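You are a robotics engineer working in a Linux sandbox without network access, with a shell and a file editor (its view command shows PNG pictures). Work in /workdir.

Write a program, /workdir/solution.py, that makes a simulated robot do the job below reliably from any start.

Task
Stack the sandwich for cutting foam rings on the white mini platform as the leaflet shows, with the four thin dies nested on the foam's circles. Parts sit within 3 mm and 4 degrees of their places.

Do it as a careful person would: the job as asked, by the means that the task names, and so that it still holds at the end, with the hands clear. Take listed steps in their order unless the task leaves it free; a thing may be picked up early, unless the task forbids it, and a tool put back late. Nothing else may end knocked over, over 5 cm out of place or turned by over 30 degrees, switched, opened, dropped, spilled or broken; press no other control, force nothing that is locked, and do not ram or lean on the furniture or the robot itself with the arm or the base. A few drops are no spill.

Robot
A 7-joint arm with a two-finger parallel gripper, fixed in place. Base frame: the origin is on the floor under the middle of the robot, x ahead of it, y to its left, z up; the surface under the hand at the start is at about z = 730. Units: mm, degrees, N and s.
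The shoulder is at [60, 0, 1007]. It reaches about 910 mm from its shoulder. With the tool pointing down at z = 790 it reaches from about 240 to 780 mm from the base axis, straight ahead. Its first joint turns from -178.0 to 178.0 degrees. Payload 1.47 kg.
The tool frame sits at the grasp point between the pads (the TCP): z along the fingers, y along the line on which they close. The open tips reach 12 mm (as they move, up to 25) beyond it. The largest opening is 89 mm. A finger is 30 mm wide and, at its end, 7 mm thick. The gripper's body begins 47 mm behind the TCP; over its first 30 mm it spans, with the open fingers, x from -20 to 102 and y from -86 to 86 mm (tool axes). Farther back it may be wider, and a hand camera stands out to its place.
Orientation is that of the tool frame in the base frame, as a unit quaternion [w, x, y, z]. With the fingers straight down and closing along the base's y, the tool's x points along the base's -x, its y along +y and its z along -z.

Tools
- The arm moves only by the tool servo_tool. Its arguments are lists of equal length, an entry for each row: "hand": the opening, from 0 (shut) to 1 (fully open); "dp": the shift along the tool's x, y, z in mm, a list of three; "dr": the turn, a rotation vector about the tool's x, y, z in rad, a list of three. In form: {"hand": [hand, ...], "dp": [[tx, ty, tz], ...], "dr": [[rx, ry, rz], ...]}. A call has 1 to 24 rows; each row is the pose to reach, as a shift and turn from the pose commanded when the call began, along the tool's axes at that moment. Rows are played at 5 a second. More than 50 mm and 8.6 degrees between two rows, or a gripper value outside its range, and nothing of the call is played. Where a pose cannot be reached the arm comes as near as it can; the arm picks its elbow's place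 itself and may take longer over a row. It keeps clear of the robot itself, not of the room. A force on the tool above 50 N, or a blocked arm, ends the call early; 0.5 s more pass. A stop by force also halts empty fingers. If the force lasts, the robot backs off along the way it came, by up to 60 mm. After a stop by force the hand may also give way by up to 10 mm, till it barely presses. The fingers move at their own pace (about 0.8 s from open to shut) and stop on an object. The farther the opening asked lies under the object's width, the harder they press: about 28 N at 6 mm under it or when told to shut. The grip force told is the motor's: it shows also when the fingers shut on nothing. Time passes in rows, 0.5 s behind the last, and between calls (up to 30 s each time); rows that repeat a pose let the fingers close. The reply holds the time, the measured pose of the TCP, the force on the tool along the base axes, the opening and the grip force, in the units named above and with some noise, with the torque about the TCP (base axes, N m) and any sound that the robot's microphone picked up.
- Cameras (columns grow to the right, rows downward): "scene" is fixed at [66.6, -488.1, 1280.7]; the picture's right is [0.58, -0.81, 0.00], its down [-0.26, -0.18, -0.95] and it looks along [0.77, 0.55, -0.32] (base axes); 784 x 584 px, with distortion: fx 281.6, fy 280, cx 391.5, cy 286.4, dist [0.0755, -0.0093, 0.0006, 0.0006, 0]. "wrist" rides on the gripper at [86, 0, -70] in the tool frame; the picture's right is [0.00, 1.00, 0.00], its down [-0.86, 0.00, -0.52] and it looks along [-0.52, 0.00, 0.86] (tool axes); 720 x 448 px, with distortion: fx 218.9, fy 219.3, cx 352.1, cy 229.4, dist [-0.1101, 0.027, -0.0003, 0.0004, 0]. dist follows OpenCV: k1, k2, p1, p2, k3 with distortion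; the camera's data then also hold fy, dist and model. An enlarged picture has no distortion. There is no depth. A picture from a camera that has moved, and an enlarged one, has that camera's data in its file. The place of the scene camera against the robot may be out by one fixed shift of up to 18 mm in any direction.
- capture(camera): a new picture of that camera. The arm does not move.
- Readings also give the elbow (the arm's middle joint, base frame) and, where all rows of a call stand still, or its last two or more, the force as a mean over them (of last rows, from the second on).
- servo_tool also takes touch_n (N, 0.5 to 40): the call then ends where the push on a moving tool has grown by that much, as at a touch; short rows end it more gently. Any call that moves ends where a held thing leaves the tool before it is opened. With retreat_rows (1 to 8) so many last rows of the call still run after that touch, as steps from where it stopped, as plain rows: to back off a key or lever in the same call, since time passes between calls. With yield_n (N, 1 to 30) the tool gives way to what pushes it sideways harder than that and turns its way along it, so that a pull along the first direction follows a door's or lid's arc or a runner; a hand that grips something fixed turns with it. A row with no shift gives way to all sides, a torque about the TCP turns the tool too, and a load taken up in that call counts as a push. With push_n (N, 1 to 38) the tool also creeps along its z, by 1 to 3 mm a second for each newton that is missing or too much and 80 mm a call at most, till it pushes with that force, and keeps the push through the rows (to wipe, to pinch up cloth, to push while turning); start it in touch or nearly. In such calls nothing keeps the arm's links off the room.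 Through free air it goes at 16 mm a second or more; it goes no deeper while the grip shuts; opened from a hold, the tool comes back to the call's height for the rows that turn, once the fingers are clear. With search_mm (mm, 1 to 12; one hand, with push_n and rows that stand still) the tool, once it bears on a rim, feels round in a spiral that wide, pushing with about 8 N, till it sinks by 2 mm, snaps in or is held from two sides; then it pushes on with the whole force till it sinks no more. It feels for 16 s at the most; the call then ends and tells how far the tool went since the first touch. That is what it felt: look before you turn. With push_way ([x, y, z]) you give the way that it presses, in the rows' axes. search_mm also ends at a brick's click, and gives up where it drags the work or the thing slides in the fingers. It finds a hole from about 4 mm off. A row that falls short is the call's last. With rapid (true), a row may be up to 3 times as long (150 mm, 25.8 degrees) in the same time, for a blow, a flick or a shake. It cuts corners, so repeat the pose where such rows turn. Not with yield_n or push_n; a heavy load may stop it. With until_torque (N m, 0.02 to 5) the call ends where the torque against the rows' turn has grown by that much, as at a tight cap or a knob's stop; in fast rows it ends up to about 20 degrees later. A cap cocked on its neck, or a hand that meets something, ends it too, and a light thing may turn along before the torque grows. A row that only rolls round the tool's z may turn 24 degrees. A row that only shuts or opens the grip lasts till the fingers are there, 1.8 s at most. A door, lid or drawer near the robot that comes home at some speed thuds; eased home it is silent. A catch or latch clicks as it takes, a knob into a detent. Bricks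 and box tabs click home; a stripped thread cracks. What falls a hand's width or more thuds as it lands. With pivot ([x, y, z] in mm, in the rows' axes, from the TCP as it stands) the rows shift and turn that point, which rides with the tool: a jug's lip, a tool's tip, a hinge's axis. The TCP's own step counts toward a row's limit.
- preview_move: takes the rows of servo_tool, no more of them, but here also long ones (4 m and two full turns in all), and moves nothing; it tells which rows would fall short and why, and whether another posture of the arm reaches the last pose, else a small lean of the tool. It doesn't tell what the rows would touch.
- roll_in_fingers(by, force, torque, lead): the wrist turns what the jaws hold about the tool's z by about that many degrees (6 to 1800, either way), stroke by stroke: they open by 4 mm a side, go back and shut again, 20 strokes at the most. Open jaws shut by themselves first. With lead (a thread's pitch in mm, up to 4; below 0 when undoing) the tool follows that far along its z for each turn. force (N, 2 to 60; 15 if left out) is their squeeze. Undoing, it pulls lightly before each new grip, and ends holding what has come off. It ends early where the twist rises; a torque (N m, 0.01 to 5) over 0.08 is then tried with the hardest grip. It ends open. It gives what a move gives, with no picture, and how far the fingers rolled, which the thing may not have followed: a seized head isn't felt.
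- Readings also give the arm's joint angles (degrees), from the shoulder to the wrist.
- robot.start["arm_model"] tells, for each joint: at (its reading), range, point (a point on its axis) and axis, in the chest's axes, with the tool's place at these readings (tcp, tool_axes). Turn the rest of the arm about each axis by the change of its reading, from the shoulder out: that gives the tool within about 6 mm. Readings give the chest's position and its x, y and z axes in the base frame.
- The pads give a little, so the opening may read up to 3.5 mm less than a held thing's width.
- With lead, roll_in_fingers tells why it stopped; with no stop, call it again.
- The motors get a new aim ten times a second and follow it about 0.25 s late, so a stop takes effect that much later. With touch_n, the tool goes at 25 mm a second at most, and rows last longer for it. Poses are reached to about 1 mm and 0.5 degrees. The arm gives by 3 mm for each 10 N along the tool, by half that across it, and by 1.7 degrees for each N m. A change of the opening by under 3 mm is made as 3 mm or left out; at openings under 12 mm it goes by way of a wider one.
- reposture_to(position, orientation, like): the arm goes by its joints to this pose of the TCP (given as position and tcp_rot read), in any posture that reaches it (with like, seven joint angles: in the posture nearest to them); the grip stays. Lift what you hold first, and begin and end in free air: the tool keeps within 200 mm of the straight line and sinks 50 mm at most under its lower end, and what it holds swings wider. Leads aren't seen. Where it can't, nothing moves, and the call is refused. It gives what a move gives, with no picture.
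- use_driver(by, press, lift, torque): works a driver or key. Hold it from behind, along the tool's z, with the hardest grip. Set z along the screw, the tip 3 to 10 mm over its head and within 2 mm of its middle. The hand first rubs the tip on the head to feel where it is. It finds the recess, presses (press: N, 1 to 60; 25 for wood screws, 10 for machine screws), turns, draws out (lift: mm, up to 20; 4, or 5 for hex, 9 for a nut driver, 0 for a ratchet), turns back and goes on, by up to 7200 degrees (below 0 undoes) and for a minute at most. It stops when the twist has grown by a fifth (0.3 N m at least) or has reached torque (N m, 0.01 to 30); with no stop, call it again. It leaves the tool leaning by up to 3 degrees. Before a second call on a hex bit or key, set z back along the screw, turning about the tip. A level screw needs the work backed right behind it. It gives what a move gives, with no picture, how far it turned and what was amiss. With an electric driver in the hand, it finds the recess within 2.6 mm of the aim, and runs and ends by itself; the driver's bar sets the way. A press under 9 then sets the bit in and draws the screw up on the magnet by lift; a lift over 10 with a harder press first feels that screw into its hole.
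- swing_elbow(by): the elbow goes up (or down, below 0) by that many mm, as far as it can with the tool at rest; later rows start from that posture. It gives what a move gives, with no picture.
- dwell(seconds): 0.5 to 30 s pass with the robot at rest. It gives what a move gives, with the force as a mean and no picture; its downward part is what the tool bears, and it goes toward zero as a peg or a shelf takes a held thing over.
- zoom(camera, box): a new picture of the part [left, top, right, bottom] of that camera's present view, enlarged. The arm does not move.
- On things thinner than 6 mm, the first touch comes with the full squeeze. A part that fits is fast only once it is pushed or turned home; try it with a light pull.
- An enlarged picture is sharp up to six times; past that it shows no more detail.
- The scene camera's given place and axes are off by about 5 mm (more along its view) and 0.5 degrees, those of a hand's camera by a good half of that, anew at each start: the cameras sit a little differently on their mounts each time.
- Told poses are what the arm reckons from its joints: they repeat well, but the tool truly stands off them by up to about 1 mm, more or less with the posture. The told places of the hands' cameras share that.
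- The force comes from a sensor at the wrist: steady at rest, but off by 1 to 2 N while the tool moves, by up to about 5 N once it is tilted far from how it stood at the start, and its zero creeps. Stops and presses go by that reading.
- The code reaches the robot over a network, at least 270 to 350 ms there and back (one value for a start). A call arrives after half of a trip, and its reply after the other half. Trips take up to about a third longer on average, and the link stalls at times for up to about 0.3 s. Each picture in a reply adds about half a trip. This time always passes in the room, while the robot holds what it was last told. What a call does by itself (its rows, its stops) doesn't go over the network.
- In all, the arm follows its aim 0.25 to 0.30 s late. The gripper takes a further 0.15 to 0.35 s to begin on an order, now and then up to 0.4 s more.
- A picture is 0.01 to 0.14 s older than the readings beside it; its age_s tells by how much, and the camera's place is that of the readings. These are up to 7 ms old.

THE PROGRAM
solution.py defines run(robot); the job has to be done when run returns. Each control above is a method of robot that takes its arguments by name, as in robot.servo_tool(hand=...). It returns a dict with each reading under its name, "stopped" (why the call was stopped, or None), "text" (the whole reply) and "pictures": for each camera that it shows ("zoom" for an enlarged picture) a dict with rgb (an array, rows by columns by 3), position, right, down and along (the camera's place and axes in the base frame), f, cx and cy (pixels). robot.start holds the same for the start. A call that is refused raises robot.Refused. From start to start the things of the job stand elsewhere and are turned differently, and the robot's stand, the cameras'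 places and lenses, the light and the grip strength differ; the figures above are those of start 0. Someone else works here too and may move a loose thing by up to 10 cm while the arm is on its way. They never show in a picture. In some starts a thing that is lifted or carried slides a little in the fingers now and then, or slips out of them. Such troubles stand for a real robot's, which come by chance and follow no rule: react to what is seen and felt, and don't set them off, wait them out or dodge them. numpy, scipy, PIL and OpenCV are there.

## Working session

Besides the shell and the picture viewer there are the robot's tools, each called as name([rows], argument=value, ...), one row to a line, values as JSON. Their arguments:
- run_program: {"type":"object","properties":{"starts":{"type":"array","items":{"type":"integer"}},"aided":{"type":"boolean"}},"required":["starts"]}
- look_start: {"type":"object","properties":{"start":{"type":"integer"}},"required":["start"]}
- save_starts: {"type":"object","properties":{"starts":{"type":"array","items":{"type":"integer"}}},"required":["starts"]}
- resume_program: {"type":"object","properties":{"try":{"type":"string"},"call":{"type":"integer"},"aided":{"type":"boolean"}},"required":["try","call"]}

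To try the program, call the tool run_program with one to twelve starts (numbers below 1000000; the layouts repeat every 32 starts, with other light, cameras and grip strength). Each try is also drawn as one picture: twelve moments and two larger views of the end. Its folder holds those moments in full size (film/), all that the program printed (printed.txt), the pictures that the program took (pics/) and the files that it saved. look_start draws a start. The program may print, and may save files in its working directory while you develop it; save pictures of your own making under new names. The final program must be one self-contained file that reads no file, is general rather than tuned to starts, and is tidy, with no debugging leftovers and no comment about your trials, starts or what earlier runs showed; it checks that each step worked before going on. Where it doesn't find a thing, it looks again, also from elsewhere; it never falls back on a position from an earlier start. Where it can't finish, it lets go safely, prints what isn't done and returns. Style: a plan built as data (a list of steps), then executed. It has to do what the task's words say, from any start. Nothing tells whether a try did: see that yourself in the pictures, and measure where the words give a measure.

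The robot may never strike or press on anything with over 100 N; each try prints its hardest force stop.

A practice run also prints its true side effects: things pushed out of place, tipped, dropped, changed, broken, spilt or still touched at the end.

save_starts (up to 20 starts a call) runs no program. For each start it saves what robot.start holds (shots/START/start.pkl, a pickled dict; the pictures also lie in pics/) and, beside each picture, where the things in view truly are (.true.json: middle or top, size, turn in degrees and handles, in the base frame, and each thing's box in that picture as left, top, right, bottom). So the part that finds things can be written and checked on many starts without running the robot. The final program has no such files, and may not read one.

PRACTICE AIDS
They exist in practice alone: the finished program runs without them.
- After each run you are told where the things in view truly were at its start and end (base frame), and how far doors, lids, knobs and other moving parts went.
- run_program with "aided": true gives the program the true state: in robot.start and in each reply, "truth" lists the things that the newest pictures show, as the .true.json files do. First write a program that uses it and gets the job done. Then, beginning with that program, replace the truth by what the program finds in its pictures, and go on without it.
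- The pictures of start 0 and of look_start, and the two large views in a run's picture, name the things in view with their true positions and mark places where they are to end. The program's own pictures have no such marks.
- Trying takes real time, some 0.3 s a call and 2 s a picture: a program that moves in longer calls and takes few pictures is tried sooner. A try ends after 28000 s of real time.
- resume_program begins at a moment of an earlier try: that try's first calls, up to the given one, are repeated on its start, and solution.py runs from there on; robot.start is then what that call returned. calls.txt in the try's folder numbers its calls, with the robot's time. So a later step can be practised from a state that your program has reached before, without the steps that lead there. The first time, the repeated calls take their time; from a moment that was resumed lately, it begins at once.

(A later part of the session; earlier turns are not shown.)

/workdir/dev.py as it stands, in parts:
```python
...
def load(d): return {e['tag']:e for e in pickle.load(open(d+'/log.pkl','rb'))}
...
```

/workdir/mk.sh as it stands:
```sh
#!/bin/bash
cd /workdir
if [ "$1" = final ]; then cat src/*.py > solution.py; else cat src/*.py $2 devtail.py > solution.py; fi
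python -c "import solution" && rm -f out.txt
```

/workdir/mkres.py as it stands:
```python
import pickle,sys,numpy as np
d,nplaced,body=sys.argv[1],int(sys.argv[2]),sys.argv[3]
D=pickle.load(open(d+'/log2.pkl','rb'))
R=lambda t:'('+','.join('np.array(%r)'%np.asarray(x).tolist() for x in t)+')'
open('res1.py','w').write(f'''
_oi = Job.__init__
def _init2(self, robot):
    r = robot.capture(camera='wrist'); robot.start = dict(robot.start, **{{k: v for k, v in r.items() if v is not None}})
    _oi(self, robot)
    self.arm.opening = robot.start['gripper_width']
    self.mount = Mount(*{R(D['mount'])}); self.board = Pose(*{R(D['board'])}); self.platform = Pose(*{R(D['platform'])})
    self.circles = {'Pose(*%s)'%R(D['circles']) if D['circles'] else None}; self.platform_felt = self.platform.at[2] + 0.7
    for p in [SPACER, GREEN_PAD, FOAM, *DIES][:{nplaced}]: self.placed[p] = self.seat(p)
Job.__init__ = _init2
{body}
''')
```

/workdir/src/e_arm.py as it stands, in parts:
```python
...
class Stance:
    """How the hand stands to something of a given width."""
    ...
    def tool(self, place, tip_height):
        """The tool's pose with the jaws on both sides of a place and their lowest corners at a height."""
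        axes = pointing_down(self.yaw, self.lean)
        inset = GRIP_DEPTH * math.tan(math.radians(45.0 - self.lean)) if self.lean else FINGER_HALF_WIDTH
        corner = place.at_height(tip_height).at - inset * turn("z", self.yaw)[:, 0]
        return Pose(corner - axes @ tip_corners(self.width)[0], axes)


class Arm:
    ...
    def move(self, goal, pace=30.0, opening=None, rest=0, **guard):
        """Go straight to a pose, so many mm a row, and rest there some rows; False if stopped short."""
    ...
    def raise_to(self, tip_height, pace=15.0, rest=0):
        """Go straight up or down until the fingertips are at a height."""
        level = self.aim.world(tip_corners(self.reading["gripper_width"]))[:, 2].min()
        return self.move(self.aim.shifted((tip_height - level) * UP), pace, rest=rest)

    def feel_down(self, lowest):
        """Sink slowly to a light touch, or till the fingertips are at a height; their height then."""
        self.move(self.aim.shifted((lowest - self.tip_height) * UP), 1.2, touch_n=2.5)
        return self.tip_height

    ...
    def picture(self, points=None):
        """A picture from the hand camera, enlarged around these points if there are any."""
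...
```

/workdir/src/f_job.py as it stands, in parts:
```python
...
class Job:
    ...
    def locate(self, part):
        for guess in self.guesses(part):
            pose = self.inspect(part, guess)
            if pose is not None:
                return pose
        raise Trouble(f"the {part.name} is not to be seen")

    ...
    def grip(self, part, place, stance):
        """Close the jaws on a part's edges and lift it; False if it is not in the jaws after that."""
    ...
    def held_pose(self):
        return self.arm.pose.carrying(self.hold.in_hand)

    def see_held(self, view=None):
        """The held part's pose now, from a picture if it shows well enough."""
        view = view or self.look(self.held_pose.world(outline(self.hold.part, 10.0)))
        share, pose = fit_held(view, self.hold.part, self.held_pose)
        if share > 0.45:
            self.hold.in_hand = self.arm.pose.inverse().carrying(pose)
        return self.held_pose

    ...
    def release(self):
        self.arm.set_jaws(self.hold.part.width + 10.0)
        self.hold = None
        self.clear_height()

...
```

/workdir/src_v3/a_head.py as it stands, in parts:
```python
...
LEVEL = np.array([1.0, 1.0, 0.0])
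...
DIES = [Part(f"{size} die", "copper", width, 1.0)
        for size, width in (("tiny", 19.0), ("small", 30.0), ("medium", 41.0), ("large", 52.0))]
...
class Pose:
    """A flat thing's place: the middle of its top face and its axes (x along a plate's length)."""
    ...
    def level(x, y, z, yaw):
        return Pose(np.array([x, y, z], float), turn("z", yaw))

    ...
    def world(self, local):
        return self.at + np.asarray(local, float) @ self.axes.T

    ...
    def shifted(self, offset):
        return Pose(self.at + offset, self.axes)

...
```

run_program(starts=[88,89,90,91,92,93,94,95,96,97,98,99])

```text
start 88: the program ran to its end; ended at 352 s after 189 calls; force stops 0; side effects: none; picture: runs/027_start88/film.png
truly, at the start (base frame, mm): black card spacer middle [592.0, -170.0, 756.0], turned -90.0 degrees; green mini pad middle [592.0, 180.0, 757.0], turned -90.0 degrees; marked foam strip middle [592.0, -270.0, 757.0], turned -90.0 degrees; small copper circle die middle [555.0, 270.0, 757.0], turned -90.0 degrees; medium copper circle die middle [555.0, -360.0, 757.0], turned -90.0 degrees; large copper circle die middle [630.0, 270.0, 757.0], turned -90.0 degrees; clear mini pad middle [592.0, 80.0, 757.0], turned -90.0 degrees; white mini platform middle [592.0, -45.0, 752.0], turned -90.0 degrees; thin die board middle [620.0, -45.0, 750.0], turned -90.0 degrees
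truly, at the end (base frame, mm): green mini pad middle [593.0, -44.0, 759.0], turned -90.0 degrees; marked foam strip middle [592.0, -44.0, 762.0], turned -90.0 degrees; tiny copper circle die middle [593.0, -45.0, 763.0], turned -90.0 degrees; small copper circle die middle [592.0, -45.0, 763.0], turned -90.0 degrees; medium copper circle die middle [592.0, -45.0, 763.0], turned -90.0 degrees; large copper circle die middle [592.0, -45.0, 763.0], turned -90.0 degrees; clear mini pad middle [592.0, -45.0, 765.0], turned -90.0 degrees; white mini platform middle [592.0, -45.0, 752.0], turned -90.0 degrees; thin die board middle [620.0, -45.0, 750.0], turned -90.0 degrees; die sandwich leaflet middle [885.0, -37.0, 863.0], turned -87.0 degrees
The sandwich is stacked.

start 89: the program ran to its end; ended at 355 s after 181 calls; force stops 0; side effects: none; picture: runs/027_start89/film.png
truly, at the start (base frame, mm): black card spacer middle [542.0, -320.0, 756.0], turned -90.0 degrees; green mini pad middle [542.0, 30.0, 757.0], turned -90.0 degrees; marked foam strip middle [542.0, -420.0, 757.0], turned -90.0 degrees; tiny copper circle die middle [580.0, -510.0, 757.0], turned -90.0 degrees; small copper circle die middle [505.0, 120.0, 757.0], turned -90.0 degrees; medium copper circle die middle [505.0, -510.0, 757.0], turned -90.0 degrees; large copper circle die middle [580.0, 120.0, 757.0], turned -90.0 degrees; clear mini pad middle [542.0, -70.0, 757.0], turned -90.0 degrees; white mini platform middle [542.0, -195.0, 752.0], turned -90.0 degrees; thin die board middle [570.0, -195.0, 750.0], turned -90.0 degrees
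truly, at the end (base frame, mm): green mini pad middle [542.0, -195.0, 759.0], turned -90.0 degrees; marked foam strip middle [543.0, -194.0, 762.0], turned -90.0 degrees; tiny copper circle die middle [543.0, -195.0, 763.0], turned -84.0 degrees; small copper circle die middle [543.0, -195.0, 763.0], turned -90.0 degrees; medium copper circle die middle [543.0, -194.0, 763.0], turned -90.0 degrees; large copper circle die middle [543.0, -195.0, 763.0], turned -90.0 degrees; clear mini pad middle [543.0, -195.0, 765.0], turned -90.0 degrees; white mini platform middle [542.0, -195.0, 752.0], turned -90.0 degrees; thin die board middle [570.0, -195.0, 750.0], turned -90.0 degrees; die sandwich leaflet middle [839.0, -292.0, 863.0], turned -83.0 degrees
The sandwich is stacked.

start 90: the program ran to its end; ended at 329 s after 175 calls; force stops 0; side effects: none; picture: runs/027_start90/film.png
truly, at the start (base frame, mm): black card spacer middle [592.0, -120.0, 756.0], turned -90.0 degrees; green mini pad middle [592.0, 230.0, 757.0], turned -90.0 degrees; marked foam strip middle [592.0, -220.0, 757.0], turned -90.0 degrees; tiny copper circle die middle [630.0, -310.0, 757.0], turned -90.0 degrees; small copper circle die middle [555.0, 320.0, 757.0], turned -90.0 degrees; medium copper circle die middle [555.0, -310.0, 757.0], turned -90.0 degrees; large copper circle die middle [630.0, 320.0, 757.0], turned -90.0 degrees; clear mini pad middle [592.0, 130.0, 757.0], turned -90.0 degrees; white mini platform middle [592.0, 5.0, 752.0], turned -90.0 degrees; thin die board middle [620.0, 5.0, 750.0], turned -90.0 degrees
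truly, at the end (base frame, mm): green mini pad middle [592.0, 5.0, 759.0], turned -90.0 degrees; marked foam strip middle [592.0, 5.0, 762.0], turned -90.0 degrees; tiny copper circle die middle [592.0, 5.0, 763.0], turned -90.0 degrees; small copper circle die middle [592.0, 5.0, 763.0], turned -90.0 degrees; medium copper circle die middle [592.0, 5.0, 763.0], turned -90.0 degrees; large copper circle die middle [592.0, 5.0, 763.0], turned -90.0 degrees; clear mini pad middle [592.0, 5.0, 765.0], turned -90.0 degrees; white mini platform middle [592.0, 5.0, 752.0], turned -90.0 degrees; thin die board middle [620.0, 5.0, 750.0], turned -90.0 degrees; die sandwich leaflet middle [879.0, 1.0, 863.0], turned -91.0 degrees
The sandwich is stacked.

start 91: the program ran to its end; ended at 353 s after 186 calls; force stops 0; side effects: none; picture: runs/027_start91/film.png
truly, at the start (base frame, mm): black card spacer middle [539.0, 369.0, 756.0], turned -45.0 degrees; green mini pad middle [291.0, 617.0, 757.0], turned -45.0 degrees; marked foam strip middle [610.0, 298.0, 757.0], turned -45.0 degrees; small copper circle die middle [202.0, 654.0, 757.0], turned -45.0 degrees; medium copper circle die middle [647.0, 209.0, 757.0], turned -45.0 degrees; large copper circle die middle [255.0, 707.0, 757.0], turned -45.0 degrees; clear mini pad middle [362.0, 546.0, 757.0], turned -45.0 degrees; white mini platform middle [450.0, 457.0, 752.0], turned -45.0 degrees; thin die board middle [470.0, 477.0, 750.0], turned -45.0 degrees
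truly, at the end (base frame, mm): green mini pad middle [451.0, 457.0, 759.0], turned -45.0 degrees; marked foam strip middle [450.0, 457.0, 762.0], turned -45.0 degrees; tiny copper circle die middle [450.0, 458.0, 763.0], turned -45.0 degrees; small copper circle die middle [450.0, 457.0, 763.0], turned -44.0 degrees; medium copper circle die middle [449.0, 457.0, 763.0], turned -45.0 degrees; large copper circle die middle [450.0, 457.0, 763.0], turned -45.0 degrees; clear mini pad middle [451.0, 457.0, 765.0], turned -45.0 degrees; white mini platform middle [451.0, 458.0, 752.0], turned -45.0 degrees; thin die board middle [470.0, 477.0, 750.0], turned -45.0 degrees; die sandwich leaflet middle [728.0, 590.0, 863.0], turned -47.0 degrees
The sandwich is stacked.

start 92: the program ran to its end; ended at 378 s after 194 calls; force stops 0; side effects: none; picture: runs/027_start92/film.png
truly, at the start (base frame, mm): black card spacer middle [574.0, 334.0, 756.0], turned -45.0 degrees; green mini pad middle [327.0, 581.0, 757.0], turned -45.0 degrees; marked foam strip middle [645.0, 263.0, 757.0], turned -45.0 degrees; small copper circle die middle [237.0, 619.0, 757.0], turned -45.0 degrees; medium copper circle die middle [682.0, 173.0, 757.0], turned -45.0 degrees; large copper circle die middle [290.0, 672.0, 757.0], turned -45.0 degrees; clear mini pad middle [397.0, 511.0, 757.0], turned -45.0 degrees; white mini platform middle [486.0, 422.0, 752.0], turned -45.0 degrees; thin die board middle [506.0, 442.0, 750.0], turned -45.0 degrees
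truly, at the end (base frame, mm): green mini pad middle [486.0, 422.0, 759.0], turned -45.0 degrees; marked foam strip middle [486.0, 422.0, 762.0], turned -45.0 degrees; tiny copper circle die middle [486.0, 421.0, 763.0], turned -45.0 degrees; small copper circle die middle [486.0, 422.0, 763.0], turned -45.0 degrees; medium copper circle die middle [486.0, 422.0, 763.0], turned -45.0 degrees; large copper circle die middle [486.0, 422.0, 763.0], turned -45.0 degrees; clear mini pad middle [486.0, 422.0, 765.0], turned -45.0 degrees; white mini platform middle [486.0, 422.0, 752.0], turned -45.0 degrees; thin die board middle [506.0, 442.0, 750.0], turned -45.0 degrees; die sandwich leaflet middle [670.0, 630.0, 863.0], turned -45.0 degrees
The sandwich is stacked.

start 93: the program ran to its end; ended at 335 s after 179 calls; force stops 0; side effects: none; picture: runs/027_start93/film.png
truly, at the start (base frame, mm): black card spacer middle [539.0, 369.0, 756.0], turned -45.0 degrees; green mini pad middle [291.0, 617.0, 757.0], turned -45.0 degrees; marked foam strip middle [610.0, 298.0, 757.0], turned -45.0 degrees; small copper circle die middle [202.0, 654.0, 757.0], turned -45.0 degrees; medium copper circle die middle [647.0, 209.0, 757.0], turned -45.0 degrees; large copper circle die middle [255.0, 707.0, 757.0], turned -45.0 degrees; clear mini pad middle [362.0, 546.0, 757.0], turned -45.0 degrees; white mini platform middle [450.0, 457.0, 752.0], turned -45.0 degrees; thin die board middle [470.0, 477.0, 750.0], turned -45.0 degrees
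truly, at the end (base frame, mm): marked foam strip middle [451.0, 458.0, 762.0], turned -45.0 degrees; tiny copper circle die middle [451.0, 458.0, 763.0], turned -45.0 degrees; small copper circle die middle [450.0, 457.0, 763.0], turned -45.0 degrees; medium copper circle die middle [450.0, 458.0, 763.0], turned -45.0 degrees; large copper circle die middle [450.0, 457.0, 763.0], turned -45.0 degrees; clear mini pad middle [451.0, 458.0, 765.0], turned -45.0 degrees; white mini platform middle [451.0, 458.0, 752.0], turned -45.0 degrees; thin die board middle [470.0, 477.0, 750.0], turned -45.0 degrees; die sandwich leaflet middle [681.0, 647.0, 863.0], turned -51.0 degrees
The sandwich is stacked.

start 94: the program ran to its end; ended at 345 s after 186 calls; force stops 0; side effects: none; picture: runs/027_start94/film.png
truly, at the start (base frame, mm): black card spacer middle [592.0, -270.0, 756.0], turned -90.0 degrees; green mini pad middle [592.0, 80.0, 757.0], turned -90.0 degrees; marked foam strip middle [592.0, -370.0, 757.0], turned -90.0 degrees; tiny copper circle die middle [630.0, -460.0, 757.0], turned -90.0 degrees; small copper circle die middle [555.0, 170.0, 757.0], turned -90.0 degrees; medium copper circle die middle [555.0, -460.0, 757.0], turned -90.0 degrees; large copper circle die middle [630.0, 170.0, 757.0], turned -90.0 degrees; clear mini pad middle [592.0, -20.0, 757.0], turned -90.0 degrees; yellow t-shirt middle [635.0, 366.0, 758.0], its own corners (two of the hem, then the upper outer ends) [[698.0, 348.0, 732.0], [669.0, 435.0, 732.0], [639.0, 462.0, 731.0], [679.0, 284.0, 731.0]], the middle of its top edge [535.0, 387.0, 732.0], 21% lying open
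truly, at the end (base frame, mm): green mini pad middle [592.0, -145.0, 759.0], turned -90.0 degrees; marked foam strip middle [593.0, -145.0, 762.0], turned -90.0 degrees; tiny copper circle die middle [592.0, -145.0, 763.0], turned -90.0 degrees; small copper circle die middle [593.0, -145.0, 763.0], turned -90.0 degrees; medium copper circle die middle [592.0, -145.0, 763.0], turned -90.0 degrees; large copper circle die middle [593.0, -144.0, 763.0], turned -90.0 degrees; clear mini pad middle [593.0, -145.0, 765.0], turned -90.0 degrees; white mini platform middle [593.0, -145.0, 752.0], turned -90.0 degrees; thin die board middle [620.0, -145.0, 750.0], turned -90.0 degrees; die sandwich leaflet middle [897.0, -113.0, 863.0], turned -85.0 degrees
The sandwich is stacked.

start 95: the program ran to its end; ended at 331 s after 182 calls; force stops 0; side effects: none; picture: runs/027_start95/film.png
truly, at the start (base frame, mm): black card spacer middle [592.0, -270.0, 756.0], turned -90.0 degrees; green mini pad middle [592.0, 80.0, 757.0], turned -90.0 degrees; marked foam strip middle [592.0, -370.0, 757.0], turned -90.0 degrees; small copper circle die middle [555.0, 170.0, 757.0], turned -90.0 degrees; medium copper circle die middle [555.0, -460.0, 757.0], turned -90.0 degrees; large copper circle die middle [630.0, 170.0, 757.0], turned -90.0 degrees; clear mini pad middle [592.0, -20.0, 757.0], turned -90.0 degrees; white mini platform middle [592.0, -145.0, 752.0], turned -90.0 degrees
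truly, at the end (base frame, mm): green mini pad middle [592.0, -145.0, 759.0], turned -90.0 degrees; marked foam strip middle [592.0, -145.0, 762.0], turned -90.0 degrees; tiny copper circle die middle [591.0, -145.0, 763.0], turned -90.0 degrees; small copper circle die middle [592.0, -144.0, 763.0], turned -90.0 degrees; medium copper circle die middle [591.0, -145.0, 763.0], turned -90.0 degrees; large copper circle die middle [592.0, -144.0, 763.0], turned -90.0 degrees; clear mini pad middle [592.0, -145.0, 765.0], turned -90.0 degrees; white mini platform middle [592.0, -145.0, 752.0], turned -90.0 degrees; thin die board middle [620.0, -145.0, 750.0], turned -90.0 degrees; die sandwich leaflet middle [893.0, -239.0, 863.0], turned -93.0 degrees
The sandwich is stacked.

start 96: the program ran to its end; ended at 328 s after 175 calls; force stops 0; side effects: none; picture: runs/027_start96/film.png
truly, at the start (base frame, mm): black card spacer middle [592.0, -220.0, 756.0], turned -90.0 degrees; green mini pad middle [592.0, 130.0, 757.0], turned -90.0 degrees; marked foam strip middle [592.0, -320.0, 757.0], turned -90.0 degrees; tiny copper circle die middle [630.0, -410.0, 757.0], turned -90.0 degrees; small copper circle die middle [555.0, 220.0, 757.0], turned -90.0 degrees; medium copper circle die middle [555.0, -410.0, 757.0], turned -90.0 degrees; large copper circle die middle [630.0, 220.0, 757.0], turned -90.0 degrees; clear mini pad middle [592.0, 30.0, 757.0], turned -90.0 degrees; white mini platform middle [592.0, -95.0, 752.0], turned -90.0 degrees; thin die board middle [620.0, -95.0, 750.0], turned -90.0 degrees
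truly, at the end (base frame, mm): green mini pad middle [592.0, -95.0, 759.0], turned -90.0 degrees; marked foam strip middle [592.0, -95.0, 762.0], turned -90.0 degrees; tiny copper circle die middle [593.0, -95.0, 763.0], turned -90.0 degrees; small copper circle die middle [592.0, -94.0, 763.0], turned -90.0 degrees; medium copper circle die middle [592.0, -94.0, 763.0], turned -90.0 degrees; large copper circle die middle [592.0, -94.0, 763.0], turned -90.0 degrees; clear mini pad middle [593.0, -95.0, 765.0], turned -90.0 degrees; white mini platform middle [592.0, -95.0, 752.0], turned -90.0 degrees; thin die board middle [620.0, -95.0, 750.0], turned -90.0 degrees; die sandwich leaflet middle [884.0, -86.0, 863.0], turned -84.0 degrees
The sandwich is stacked.

start 97: the program ran to its end; ended at 346 s after 192 calls; force stops 0; side effects: none; picture: runs/027_start97/film.png
truly, at the start (base frame, mm): black card spacer middle [542.0, -220.0, 756.0], turned -90.0 degrees; green mini pad middle [542.0, 130.0, 757.0], turned -90.0 degrees; marked foam strip middle [542.0, -320.0, 757.0], turned -90.0 degrees; tiny copper circle die middle [580.0, -410.0, 757.0], turned -90.0 degrees; small copper circle die middle [505.0, 220.0, 757.0], turned -90.0 degrees; medium copper circle die middle [505.0, -410.0, 757.0], turned -90.0 degrees; large copper circle die middle [580.0, 220.0, 757.0], turned -90.0 degrees; clear mini pad middle [542.0, 30.0, 757.0], turned -90.0 degrees; white mini platform middle [542.0, -95.0, 752.0], turned -90.0 degrees; thin die board middle [570.0, -95.0, 750.0], turned -90.0 degrees; yellow t-shirt middle [585.0, 416.0, 758.0], its own corners (two of the hem, then the upper outer ends) [[648.0, 398.0, 732.0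], [619.0, 485.0, 732.0], [589.0, 512.0, 731.0], [629.0, 334.0, 731.0]], the middle of its top edge [485.0, 437.0, 732.0], 21% lying open
truly, at the end (base frame, mm): green mini pad middle [542.0, -95.0, 759.0], turned -90.0 degrees; marked foam strip middle [542.0, -95.0, 762.0], turned -90.0 degrees; tiny copper circle die middle [544.0, -95.0, 763.0], turned -90.0 degrees; small copper circle die middle [543.0, -95.0, 763.0], turned -90.0 degrees; medium copper circle die middle [542.0, -95.0, 763.0], turned -90.0 degrees; large copper circle die middle [542.0, -95.0, 763.0], turned -90.0 degrees; clear mini pad middle [542.0, -95.0, 765.0], turned -90.0 degrees; white mini platform middle [542.0, -95.0, 752.0], turned -90.0 degrees; thin die board middle [570.0, -95.0, 750.0], turned -90.0 degrees; die sandwich leaflet middle [841.0, -199.0, 863.0], turned -93.0 degrees
The sandwich is stacked.

start 98: the program ran to its end; ended at 360 s after 185 calls; force stops 0; side effects: none; picture: runs/027_start98/film.png
truly, at the start (base frame, mm): black card spacer middle [574.0, 334.0, 756.0], turned -45.0 degrees; green mini pad middle [327.0, 581.0, 757.0], turned -45.0 degrees; marked foam strip middle [645.0, 263.0, 757.0], turned -45.0 degrees; tiny copper circle die middle [735.0, 226.0, 757.0], turned -45.0 degrees; small copper circle die middle [237.0, 619.0, 757.0], turned -45.0 degrees; medium copper circle die middle [682.0, 173.0, 757.0], turned -45.0 degrees; large copper circle die middle [290.0, 672.0, 757.0], turned -45.0 degrees; clear mini pad middle [397.0, 511.0, 757.0], turned -45.0 degrees; white mini platform middle [486.0, 422.0, 752.0], turned -45.0 degrees; thin die board middle [506.0, 442.0, 750.0], turned -45.0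 degrees; yellow t-shirt middle [155.0, 814.0, 758.0], its own corners (two of the hem, then the upper outer ends) [[212.0, 846.0, 732.0], [130.0, 887.0, 732.0], [90.0, 885.0, 731.0], [244.0, 787.0, 731.0]], the middle of its top edge [70.0, 758.0, 732.0], 21% lying open
truly, at the end (base frame, mm): green mini pad middle [486.0, 422.0, 759.0], turned -45.0 degrees; marked foam strip middle [486.0, 422.0, 762.0], turned -45.0 degrees; tiny copper circle die middle [486.0, 422.0, 763.0], turned -45.0 degrees; small copper circle die middle [486.0, 422.0, 763.0], turned -45.0 degrees; medium copper circle die middle [486.0, 422.0, 763.0], turned -45.0 degrees; large copper circle die middle [486.0, 422.0, 763.0], turned -45.0 degrees; clear mini pad middle [486.0, 422.0, 765.0], turned -45.0 degrees; white mini platform middle [486.0, 422.0, 752.0], turned -45.0 degrees; thin die board middle [506.0, 442.0, 750.0], turned -45.0 degrees; die sandwich leaflet middle [656.0, 628.0, 863.0], turned -46.0 degrees
The sandwich is stacked.

start 99: the program ran to its end; ended at 337 s after 187 calls; force stops 0; side effects: none; picture: runs/027_start99/film.png
truly, at the start (base frame, mm): black card spacer middle [592.0, -270.0, 756.0], turned -90.0 degrees; green mini pad middle [592.0, 80.0, 757.0], turned -90.0 degrees; marked foam strip middle [592.0, -370.0, 757.0], turned -90.0 degrees; tiny copper circle die middle [630.0, -460.0, 757.0], turned -90.0 degrees; small copper circle die middle [555.0, 170.0, 757.0], turned -90.0 degrees; medium copper circle die middle [555.0, -460.0, 757.0], turned -90.0 degrees; large copper circle die middle [630.0, 170.0, 757.0], turned -90.0 degrees; clear mini pad middle [592.0, -20.0, 757.0], turned -90.0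 degrees; white mini platform middle [592.0, -145.0, 752.0], turned -90.0 degrees; thin die board middle [620.0, -145.0, 750.0], turned -90.0 degrees
truly, at the end (base frame, mm): green mini pad middle [593.0, -145.0, 759.0], turned -90.0 degrees; marked foam strip middle [592.0, -144.0, 762.0], turned -90.0 degrees; tiny copper circle die middle [592.0, -144.0, 763.0], turned -90.0 degrees; small copper circle die middle [592.0, -144.0, 763.0], turned -90.0 degrees; medium copper circle die middle [592.0, -145.0, 763.0], turned -90.0 degrees; large copper circle die middle [593.0, -145.0, 763.0], turned -90.0 degrees; clear mini pad middle [593.0, -145.0, 765.0], turned -90.0 degrees; white mini platform middle [592.0, -145.0, 752.0], turned -90.0 degrees; thin die board middle [620.0, -145.0, 750.0], turned -90.0 degrees; die sandwich leaflet middle [891.0, -146.0, 863.0], turned -93.0 degrees
The sandwich is stacked.
```

View /workdir/runs/027_start89/film.png

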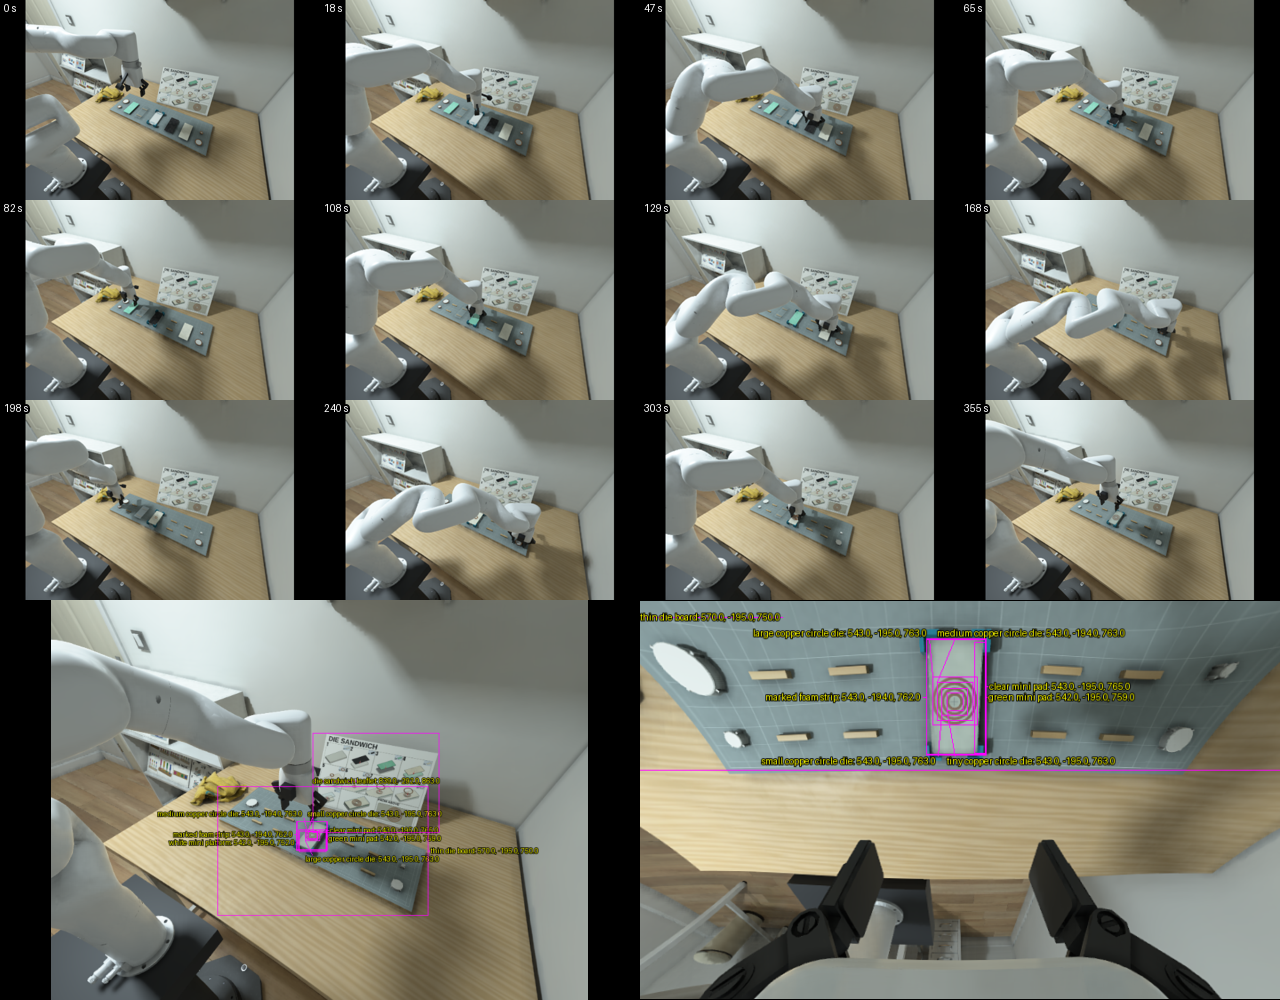

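```bash
cd /workdir && for s in 55 86; do echo == $s; awk '/> add_die  tiny/{f=1} /> add_die  small/{f=0} f' runs/023_start$s/out.txt | cut -c1-190; done
```

```text
== 55
> add_die  tiny
  > inspect  tiny <37.9 -315.4 z758.1 y-0.1 t0.0>
    TINY move -90.0 [630.0, -460.0, 757.0] tool yaw 0.2 w 48.2 lean 10 [637.3, -459.8, 824.1]
    TINY picture -90.0 [630.0, -460.0, 757.0] tool yaw 0.2 w 48.2 lean 10 [637.3, -459.8, 824.1]
    candidates  #85 tiny -> [[1.00 <36.9 -315.4 z758.1 y-0.1 t0.0>]]
    candidates  #85 tiny -> [[1.00 <31.9 -315.4 z749.1 y-0.1 t0.0>]]
    fit_part #85 tiny <36.9 -315.4 z758.1 y-0.1 t0.0> -> [1.00 <36.5 -315.2 z758.1 y-0.1 t0.0>] TRUE<36.3 -315.9 z757.0 y-0.4 t0.0>t0
    fit_part #85 tiny <31.9 -315.4 z749.1 y-0.1 t0.0> -> [0.49 <31.4 -315.3 z749.2 y-0.1 t0.0>] TRUE<36.3 -315.9 z757.0 y-0.4 t0.0>t0
  inspect -> <36.5 -315.2 z758.1 y-0.1 t0.0>
  > pick  tiny <36.5 -315.2 z758.1 y-0.1 t0.0>
    TINY move -90.0 [630.0, -460.0, 757.0] tool yaw 0.3 w 31.7 lean 10 [636.3, -459.0, 794.1]
    TINY move -90.0 [630.0, -460.0, 757.0] tool yaw 0.2 w 31.7 lean 10 [636.1, -459.3, 774.2]
    feel_down  743.15 -> 747.46
    TINY move -90.0 [630.0, -460.0, 757.0] tool yaw 0.2 w 31.7 lean 10 [636.0, -459.4, 777.1]
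    TINY move -90.0 [630.0, -460.0, 757.0] tool yaw 0.2 w 18.7 lean 10 [636.0, -459.4, 777.1]
    set_jaws  17.00 -> None w=18.7 f=17.8 tip=749.9 t=178.0
    TINY move -90.0 [630.0, -460.0, 796.0] tool yaw 0.2 w 18.7 lean 10 [635.9, -458.8, 816.2]
  pick -> True
  > nest_die  tiny
    TINY picture -90.0 [630.0, -459.0, 795.0] tool yaw 0.2 w 18.7 lean 10 [635.9, -458.8, 816.2]
    fit_held #91 tiny <36.4 -314.7 z797.2 y-0.1 t0.1> -> [1.00 <36.5 -315.1 z797.1 y-0.1 t0.7>] TRUE<36.3 -314.9 z795.0 y-0.4 t0.0>t0
    TINY move -90.0 [591.0, -144.0, 795.0] tool yaw 0.3 w 18.7 lean 10 [596.5, -143.7, 815.5]
    TINY move -90.0 [591.0, -145.0, 777.0] tool yaw 0.3 w 18.7 lean 10 [597.2, -143.8, 797.5]
    TINY move -90.0 [591.0, -145.0, 770.0] tool yaw 0.3 w 18.7 lean 10 [597.2, -144.1, 790.5]
    feel_down  761.15 -> 763.34
    TINY move -90.0 [591.0, -145.0, 772.0] tool yaw 0.3 w 18.7 lean 10 [597.0, -144.0, 792.3]
    TINY picture -90.0 [591.0, -145.0, 772.0] tool yaw 0.3 w 18.7 lean 10 [597.0, -144.0, 792.3]
    fit_print #96 <-0.1 -0.1 z763.5 y0.0 t0.0> [tiny small medium] -> [0.50 <0.0 0.2 z763.8 y0.0 t0.0>]
    fit_held #96 tiny <-0.4 -0.1 z773.2 y0.0 t0.6> -> [1.00 <-0.3 0.2 z774.1 y0.0 t0.8>] TRUE<-0.8 -0.6 z772.0 y-0.4 t0.0>t0
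    TINY move -90.0 [591.0, -145.0, 764.0] tool yaw 0.3 w 28.8 lean 10 [597.0, -144.0, 792.3]
    set_jaws  29.00 -> None w=28.8 f=0.0 tip=765.4 t=192.7
    TINY move -90.0 [591.0, -145.0, 764.0] tool yaw 0.2 w 28.8 lean 10 [596.4, -143.8, 817.0]
  > settle_die  tiny
    TINY move -90.0 [591.0, -145.0, 764.0] tool yaw 0.2 w 82.1 lean 0 [591.7, -144.1, 818.7]
    TINY picture -90.0 [591.0, -145.0, 764.0] tool yaw 0.2 w 82.1 lean 0 [591.7, -144.1, 818.7]
    > see_die  #100 tiny
      fit_part #100 tiny <-0.1 -0.1 z764.5 y0.0 t0.0> -> [1.00 <-0.9 0.3 z764.5 y0.0 t0.0>] TRUE<-0.8 -0.6 z764.0 y-0.4 t0.0>t0
      fit_print #100 <-0.1 -0.1 z763.5 y0.0 t0.0> [small medium large] -> [1.00 <0.1 0.3 z763.8 y0.0 t0.0>]
    see_die -> <-1.2 -0.1 z764.3 y0.0 t0.0>
  settle_die -> <-1.2 -0.1 z764.3 y0.0 t0.0>
TINY move -90.0 [591.0, -145.0, 764.0] tool yaw 0.2 w 88.9 lean 0 [518.9, -144.0, 947.9]
clock 198.6
== 86
> add_die  tiny
  > inspect  tiny <37.9 -315.6 z757.2 y-0.0 t0.0>
    TINY move -45.0 [700.0, 262.0, 757.0] tool yaw 44.8 w 49.2 lean 0 [699.2, 261.0, 818.7]
    TINY picture -45.0 [700.0, 262.0, 757.0] tool yaw 44.8 w 49.2 lean 0 [699.2, 261.0, 818.7]
    candidates  #82 tiny -> [[1.00 <37.9 -315.6 z757.2 y-0.0 t0.0>]]
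    candidates  #82 tiny -> [[1.00 <31.9 -315.6 z748.2 y-0.0 t0.0>]]
    fit_part #82 tiny <37.9 -315.6 z757.2 y-0.0 t0.0> -> [1.00 <37.7 -315.2 z757.3 y-0.0 t0.0>] TRUE<38.1 -314.9 z757.0 y0.0 t0.0>t0
    fit_part #82 tiny <31.9 -315.6 z748.2 y-0.0 t0.0> -> [0.49 <31.8 -314.8 z748.3 y-0.0 t0.0>] TRUE<38.1 -314.9 z757.0 y0.0 t0.0>t0
  inspect -> <37.7 -315.2 z757.3 y-0.0 t0.0>
  > pick  tiny <37.7 -315.2 z757.3 y-0.0 t0.0>
    TINY move -45.0 [700.0, 262.0, 757.0] tool yaw 44.8 w 32.0 lean 0 [700.1, 260.8, 788.9]
    TINY move -45.0 [700.0, 262.0, 757.0] tool yaw 44.8 w 32.0 lean 0 [699.6, 260.4, 771.9]
    feel_down  742.24 -> 747.45
    TINY move -45.0 [700.0, 262.0, 757.0] tool yaw 44.8 w 32.0 lean 0 [700.1, 262.0, 775.0]
    TINY move -45.0 [700.0, 262.0, 757.0] tool yaw 44.8 w 18.8 lean 0 [700.2, 262.0, 775.1]
    set_jaws  17.00 -> None w=18.8 f=17.9 tip=750.2 t=170.0
    TINY move -45.0 [700.0, 262.0, 793.0] tool yaw 44.8 w 18.8 lean 0 [699.8, 261.7, 811.8]
  pick -> True
  > nest_die  tiny
    TINY picture -45.0 [700.0, 262.0, 793.0] tool yaw 44.8 w 18.8 lean 0 [699.8, 261.7, 811.8]
    fit_held #88 tiny <37.2 -314.9 z794.0 y-0.0 t0.1> -> [1.00 <37.5 -314.9 z794.1 y-0.0 t0.2>] TRUE<38.1 -314.9 z794.0 y0.0 t0.0>t0
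    TINY move -41.0 [450.0, 458.0, 795.0] tool yaw 44.8 w 18.8 lean 0 [450.1, 457.8, 812.6]
    TINY move -41.0 [450.0, 458.0, 777.0] tool yaw 44.8 w 18.8 lean 0 [449.6, 458.1, 794.5]
    TINY move -41.0 [450.0, 458.0, 770.0] tool yaw 44.8 w 18.8 lean 0 [449.8, 458.6, 788.3]
    feel_down  760.24 -> 763.39
    TINY move -41.0 [450.0, 458.0, 771.0] tool yaw 44.8 w 18.8 lean 0 [449.7, 458.3, 789.2]
    TINY picture -41.0 [450.0, 458.0, 771.0] tool yaw 44.8 w 18.8 lean 0 [449.7, 458.3, 789.2]
    fit_print #93 <-0.9 0.2 z762.7 y0.0 t0.1> [tiny small medium] -> [0.51 <-0.8 0.2 z763.2 y0.0 t0.1>]
    fit_held #93 tiny <-0.5 0.9 z771.5 y-0.0 t0.2> -> [1.00 <-1.0 0.8 z771.8 y-0.0 t0.5>] TRUE<-0.2 0.5 z772.0 y4.0 t0.0>t0
    TINY move -41.0 [450.0, 457.0, 771.0] tool yaw 44.8 w 18.8 lean 0 [450.3, 457.5, 789.1]
    TINY picture -41.0 [450.0, 457.0, 772.0] tool yaw 44.8 w 18.8 lean 0 [450.3, 457.5, 789.1]
    fit_print #95 <-0.9 0.2 z762.7 y0.0 t0.1> [tiny small medium] -> [0.53 <-0.8 0.3 z763.0 y0.0 t0.1>]
    fit_held #95 tiny <-1.2 -0.2 z771.7 y-0.0 t0.5> -> [1.00 <-1.3 0.1 z771.9 y-0.0 t0.6>] TRUE<-0.9 -0.2 z772.0 y4.0 t0.0>t0
    TINY move -41.0 [450.0, 457.0, 772.0] tool yaw 44.8 w 18.8 lean 0 [450.3, 457.7, 789.3]
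    TINY picture -41.0 [450.0, 457.0, 772.0] tool yaw 44.8 w 18.8 lean 0 [450.3, 457.7, 789.3]
    fit_print #97 <-0.9 0.2 z762.7 y0.0 t0.1> [tiny small medium] -> [0.52 <-0.9 0.4 z763.0 y0.0 t0.1>]
    fit_held #97 tiny <-1.2 0.2 z772.1 y-0.0 t0.6> -> [1.00 <-1.3 0.2 z772.0 y-0.0 t0.4>] TRUE<-0.9 -0.2 z772.0 y4.0 t0.0>t0
    TINY move -39.0 [451.0, 457.0, 764.0] tool yaw 44.8 w 29.2 lean 0 [450.6, 458.0, 789.4]
    set_jaws  29.00 -> None w=29.2 f=0.2 tip=764.8 t=188.3
    TINY move -39.0 [451.0, 457.0, 764.0] tool yaw 44.8 w 29.2 lean 0 [450.4, 457.6, 813.2]
  > settle_die  tiny
    TINY move -39.0 [451.0, 457.0, 764.0] tool yaw 45.0 w 82.0 lean 0 [449.7, 456.1, 817.5]
    TINY picture -39.0 [451.0, 457.0, 764.0] tool yaw 45.0 w 82.0 lean 0 [449.7, 456.1, 817.5]
    > see_die  #101 tiny
      fit_part #101 tiny <-0.9 -0.8 z763.7 y0.0 t0.1> -> [1.00 <-0.7 -0.4 z763.7 y0.0 t0.1>] TRUE<-0.2 -0.9 z764.0 y6.0 t0.0>t0
      fit_print #101 <-0.9 0.2 z762.7 y0.0 t0.1> [small medium large] -> [1.00 <-0.8 0.0 z762.8 y0.0 t0.2>]
    see_die -> <-0.8 -0.2 z763.6 y0.0 t0.1>
  settle_die -> <-0.8 -0.2 z763.6 y0.0 t0.1>
TINY move -39.0 [451.0, 457.0, 764.0] tool yaw 45.0 w 88.8 lean 0 [400.0, 406.8, 947.8]
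clock 193.9
```

```bash
cd /workdir && sed -n 78,90p runs/023_start86/calls.txt | cut -c1-80; cat > exp_body.py <<'E'
def _yaw(self):
    self.arm.picture()
    return _TR['tiny']['yaw'] + 90.0
def experiment(self):
    part, arm = DIES[0], self.arm
    self.likely[part] = [Pose.level(*self.platform.world([37.9, -315.6, 0])[:2], self.board.at[2] + 10, self.board.yaw)]
    home = self.locate(part)
    for delta in (0, 3, 6, 9, 12, -3, -6, 0):
        self.likely[part] = [home]
        place = self.locate(part)
        y0 = _yaw(self)
        stance = Stance(y0 + delta, 0.0, part.width)
        arm.move(stance.tool(place, place.at[2] + 8.0), 15.0, opening=part.width + 13.0)
        floor = arm.feel_down(self.board.at[2] - 5.0)
        arm.move(stance.tool(place, floor + 3.0), rest=1)
        self.grip(part, place, stance)
        ys = [_yaw(self) - y0]; w = [arm.reading['gripper_width']]
        a = arm.aim
        for k in range(3):
            arm.move(a.shifted(300 * self.board.axes[:, 1])); ys.append(_yaw(self) - y0)
            arm.move(a); ys.append(_yaw(self) - y0)
        w.append(arm.reading['gripper_width'])
        self.see_held()
        arm.move(arm.aim.shifted((home.at - self.held_pose.at) * LEVEL))
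        arm.raise_to(floor + 3.3, 6.0, rest=1)
        self.release()
        print('delta', delta, 'y0', y0, ys, 'after', _yaw(self) - y0, w)
PLAN = [('x', experiment)]
Job.experiment = experiment
E
python mkres.py runs/023_start86 3 "$(cat exp_body.py)"; ./mk.sh dev res1.py
```

```text
78 154.5 s zoom
79 156.3 s servo_tool
80 156.7 s zoom
81 160.0 s servo_tool
82 160.4 s zoom
83 161.9 s servo_tool
84 166.3 s servo_tool
85 167.7 s servo_tool
86 170.0 s servo_tool
87 171.7 s servo_tool
88 172.1 s zoom
89 175.4 s servo_tool
90 177.0 s servo_tool
```

resume_program(try="023_start86", call=81, aided=true)

```text
start 86: the program crashed; ended at 388 s after 138 calls; force stops 0; side effects: ds board is still touched; picture: runs/028_start86/film.png
truly, at the start (base frame, mm): black card spacer middle [539.0, 369.0, 756.0], turned -45.0 degrees; green mini pad middle [291.0, 617.0, 757.0], turned -45.0 degrees; marked foam strip middle [610.0, 298.0, 757.0], turned -45.0 degrees; small copper circle die middle [202.0, 654.0, 757.0], turned -45.0 degrees; medium copper circle die middle [647.0, 209.0, 757.0], turned -45.0 degrees; large copper circle die middle [255.0, 707.0, 757.0], turned -45.0 degrees; clear mini pad middle [362.0, 546.0, 757.0], turned -45.0 degrees
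truly, at the end (base frame, mm): black card spacer middle [451.0, 458.0, 757.0], turned -45.0 degrees; green mini pad middle [450.0, 458.0, 759.0], turned -45.0 degrees; marked foam strip middle [450.0, 457.0, 762.0], turned -45.0 degrees; tiny copper circle die middle [516.0, 445.0, 748.0], turned -66.0 degrees; small copper circle die middle [202.0, 654.0, 757.0], turned -45.0 degrees; medium copper circle die middle [647.0, 209.0, 757.0], turned -45.0 degrees; large copper circle die middle [255.0, 707.0, 757.0], turned -45.0 degrees; clear mini pad middle [362.0, 546.0, 758.0], turned -45.0 degrees; thin die board middle [470.0, 477.0, 750.0], turned -45.0 degrees; white mini platform middle [451.0, 458.0, 752.0], turned -45.0 degrees; die sandwich leaflet middle [667.0, 672.0, 863.0], turned -50.0 degrees
delta 0 y0 45.0 [0.0, -4.0, -4.0, -6.0, -6.0, -6.0, -6.0] after -6.0 [18.8, 18.8]
delta 3 y0 39.0 [-3.0, -3.0, -6.0, -6.0, -6.0, -6.0, -6.0] after -6.0 [18.8, 18.8]
delta 6 y0 33.0 [0.0, 0.0, 0.0, 0.0, 0.0, 0.0, 0.0] after 0.0 [18.8, 18.8]
delta 9 y0 33.0 [-8.0, -9.0, -9.0, -9.0, -9.0, -9.0, -9.0] after -9.0 [18.8, 16.4]
Traceback (most recent call last):
  File "solution.py", line 1255, in run
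    try: _run(_Robot(robot))
         ~~~~^^^^^^^^^^^^^^^
  File "solution.py", line 1141, in run
    action(job, *arguments)
    ~~~~~~^^^^^^^^^^^^^^^^^
  File "solution.py", line 1180, in experiment
    self.see_held()
    ~~~~~~~~~~~~~^^
  File "solution.py", line 911, in see_held
    view = view or self.look(self.held_pose.world(outline(self.hold.part, 10.0)))
                             ^^^^^^^^^^^^^^
  File "solution.py", line 907, in held_pose
    return self.arm.pose.carrying(self.hold.in_hand)
                                  ^^^^^^^^^^^^^^^^^
AttributeError: 'NoneType' object has no attribute 'in_hand'
```

```bash
cd /workdir && python - <<'E'
import pickle,numpy as np
from scipy.spatial.transform import Rotation as R
D=pickle.load(open('runs/028_start86/log2.pkl','rb'))
for e in D['log']:
    t=e['truth'].get('tiny')
    if not t: continue
    w,x,y,z=e['tcp_rot']; M=R.from_quat([x,y,z,w]).as_matrix()
    c=np.array([*t['centre'][:2],sum(t['foot_top_z'])/2]); l=(c-np.array(e['position']))@M
    if e['width']<25: print(e['tag'],l.round(1),'rel',round(np.degrees(np.arctan2(M[1,0],M[0,0]))-t['yaw']-90,1),'tilt',t['tilt'],'w',e['width'])
E
grep -E '!!' runs/028_start86/out.txt | cut -c1-200; cat slid2.py
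```

```text
12 [ 0.1 -0.3 18.6] rel 0.3 tilt 0 w 18.8
14 [-0.2  0.1 17.8] rel 4.3 tilt 0 w 18.8
16 [-0.1  0.4 18.3] rel 4.3 tilt 0 w 18.8
18 [-0.1 -1.1 18.5] rel 6.2 tilt 0 w 18.8
20 [-0.2  1.  17.4] rel 6.3 tilt 0 w 18.8
22 [ 0.1 -1.1 17.9] rel 6.2 tilt 0 w 18.8
24 [-0.5  1.6 17.5] rel 6.3 tilt 0 w 18.8
25 [-0.5  0.1 17.5] rel 6.3 tilt 0 w 18.8
39 [ 0.6  0.1 18.3] rel 6.3 tilt 1 w 18.8
41 [ 0.1  0.2 18.3] rel 6.2 tilt 1 w 18.8
43 [-1.2  0.9 17.5] rel 9.3 tilt 2 w 18.8
45 [-0.   0.2 17.6] rel 9.3 tilt 2 w 18.8
47 [-0.   0.6 17.9] rel 9.3 tilt 2 w 18.8
49 [-0.3 -0.3 18.2] rel 9.3 tilt 2 w 18.8
51 [-0.1  1.2 17.7] rel 9.3 tilt 2 w 18.8
52 [-0.8  0.6 17.7] rel 9.3 tilt 2 w 18.8
66 [ 0.3  0.5 18. ] rel 6.0 tilt 0 w 18.8
68 [ 0.  -0.7 18. ] rel 5.9 tilt 0 w 18.8
70 [ 0.1  1.1 18.1] rel 6.0 tilt 0 w 18.8
72 [-0.2 -0.9 18.1] rel 5.9 tilt 0 w 18.8
74 [-0.7  1.1 18.6] rel 6.0 tilt 0 w 18.8
76 [-0.2 -0.6 18.2] rel 5.9 tilt 0 w 18.8
78 [-0.7  0.5 18.2] rel 6.0 tilt 0 w 18.8
79 [-0.7  0.5 18.7] rel 6.0 tilt 0 w 18.8
93 [-0.1  0.  21. ] rel 16.8 tilt 0 w 18.8
95 [-1.1 -0.9 24. ] rel 17.8 tilt 0 w 18.8
97 [ -3.6 -43.1  65. ] rel 17.8 tilt 0 w 16.4
99 [ 0.9 38.8 64.9] rel 17.7 tilt 0 w 16.4
101 [ -14.8 -259.2   64.1] rel 17.9 tilt 0 w 16.4
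103 [ 0.5 39.5 64.8] rel 17.7 tilt 0 w 16.4
105 [ -15.2 -259.8   64.2] rel 17.8 tilt 0 w 16.4
106 [ -15.2 -259.8   64.2] rel 17.8 tilt 0 w 16.4
!! call 96 servo_tool stopped in row 3: the held thing left the tool; the commanded pose is now the measured one [547.3, 415.2, 812.5]
!! SHORT <37.6 -55.6 z781.2 y-9.0 t0.0> <40.0 -49.3 z792.7 y-8.6 t1.2> [39.9, 44.0, 6.2, 83.0, -4.3, 52.5, 10.6]
import re,glob,sys,numpy as np,collections
P=r'<(\S+) (\S+) z(\S+) y(\S+) t([^>]+)>'
F=collections.defaultdict(list);S=collections.defaultdict(list)
for d in sorted(sum([glob.glob(f'runs/{a}_*') for a in sys.argv[1:]],[])):
    ctx='';k=0
    for l in open(d+'/out.txt'):
        s=l.strip()
        if s.startswith('>'): ctx=' '.join(s.split()[1:3]);k=0
        m=re.match(r'fit_held #(\d+) (\w+) '+P+r' -> \[(\S+) '+P,s)
        if m:
            a=np.array(m.groups()[2:7],float);b=np.array(m.groups()[8:13],float);dd=b-a
            if np.hypot(*dd[:2])>1.3 or abs(dd[2])>1.6 or abs(dd[4])>1.5: print(d[5:],m[2],'look',k,'#'+m[1],dd.round(1),m[8])
            k+=1
        m=re.match(r'feel_down\s+(\S+) -> (\S+)',s)
        if m and ctx.startswith(('lay','cover')): F[ctx if ctx[0]=='l' else 'cover'].append(round(float(m[2])-float(m[1]),1))
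        m=re.match(r'fit_part #(\d+) (\w+) '+P+r' -> \[(\S+) '+P,s)
        if m and ctx.startswith('plate_sits'): S[m[2]].append(np.array(m.groups()[8:13],float))
for k,v in F.items(): print(k,sorted(v))
for k,v in S.items(): print(k,np.min(v,0),np.max(v,0))
```

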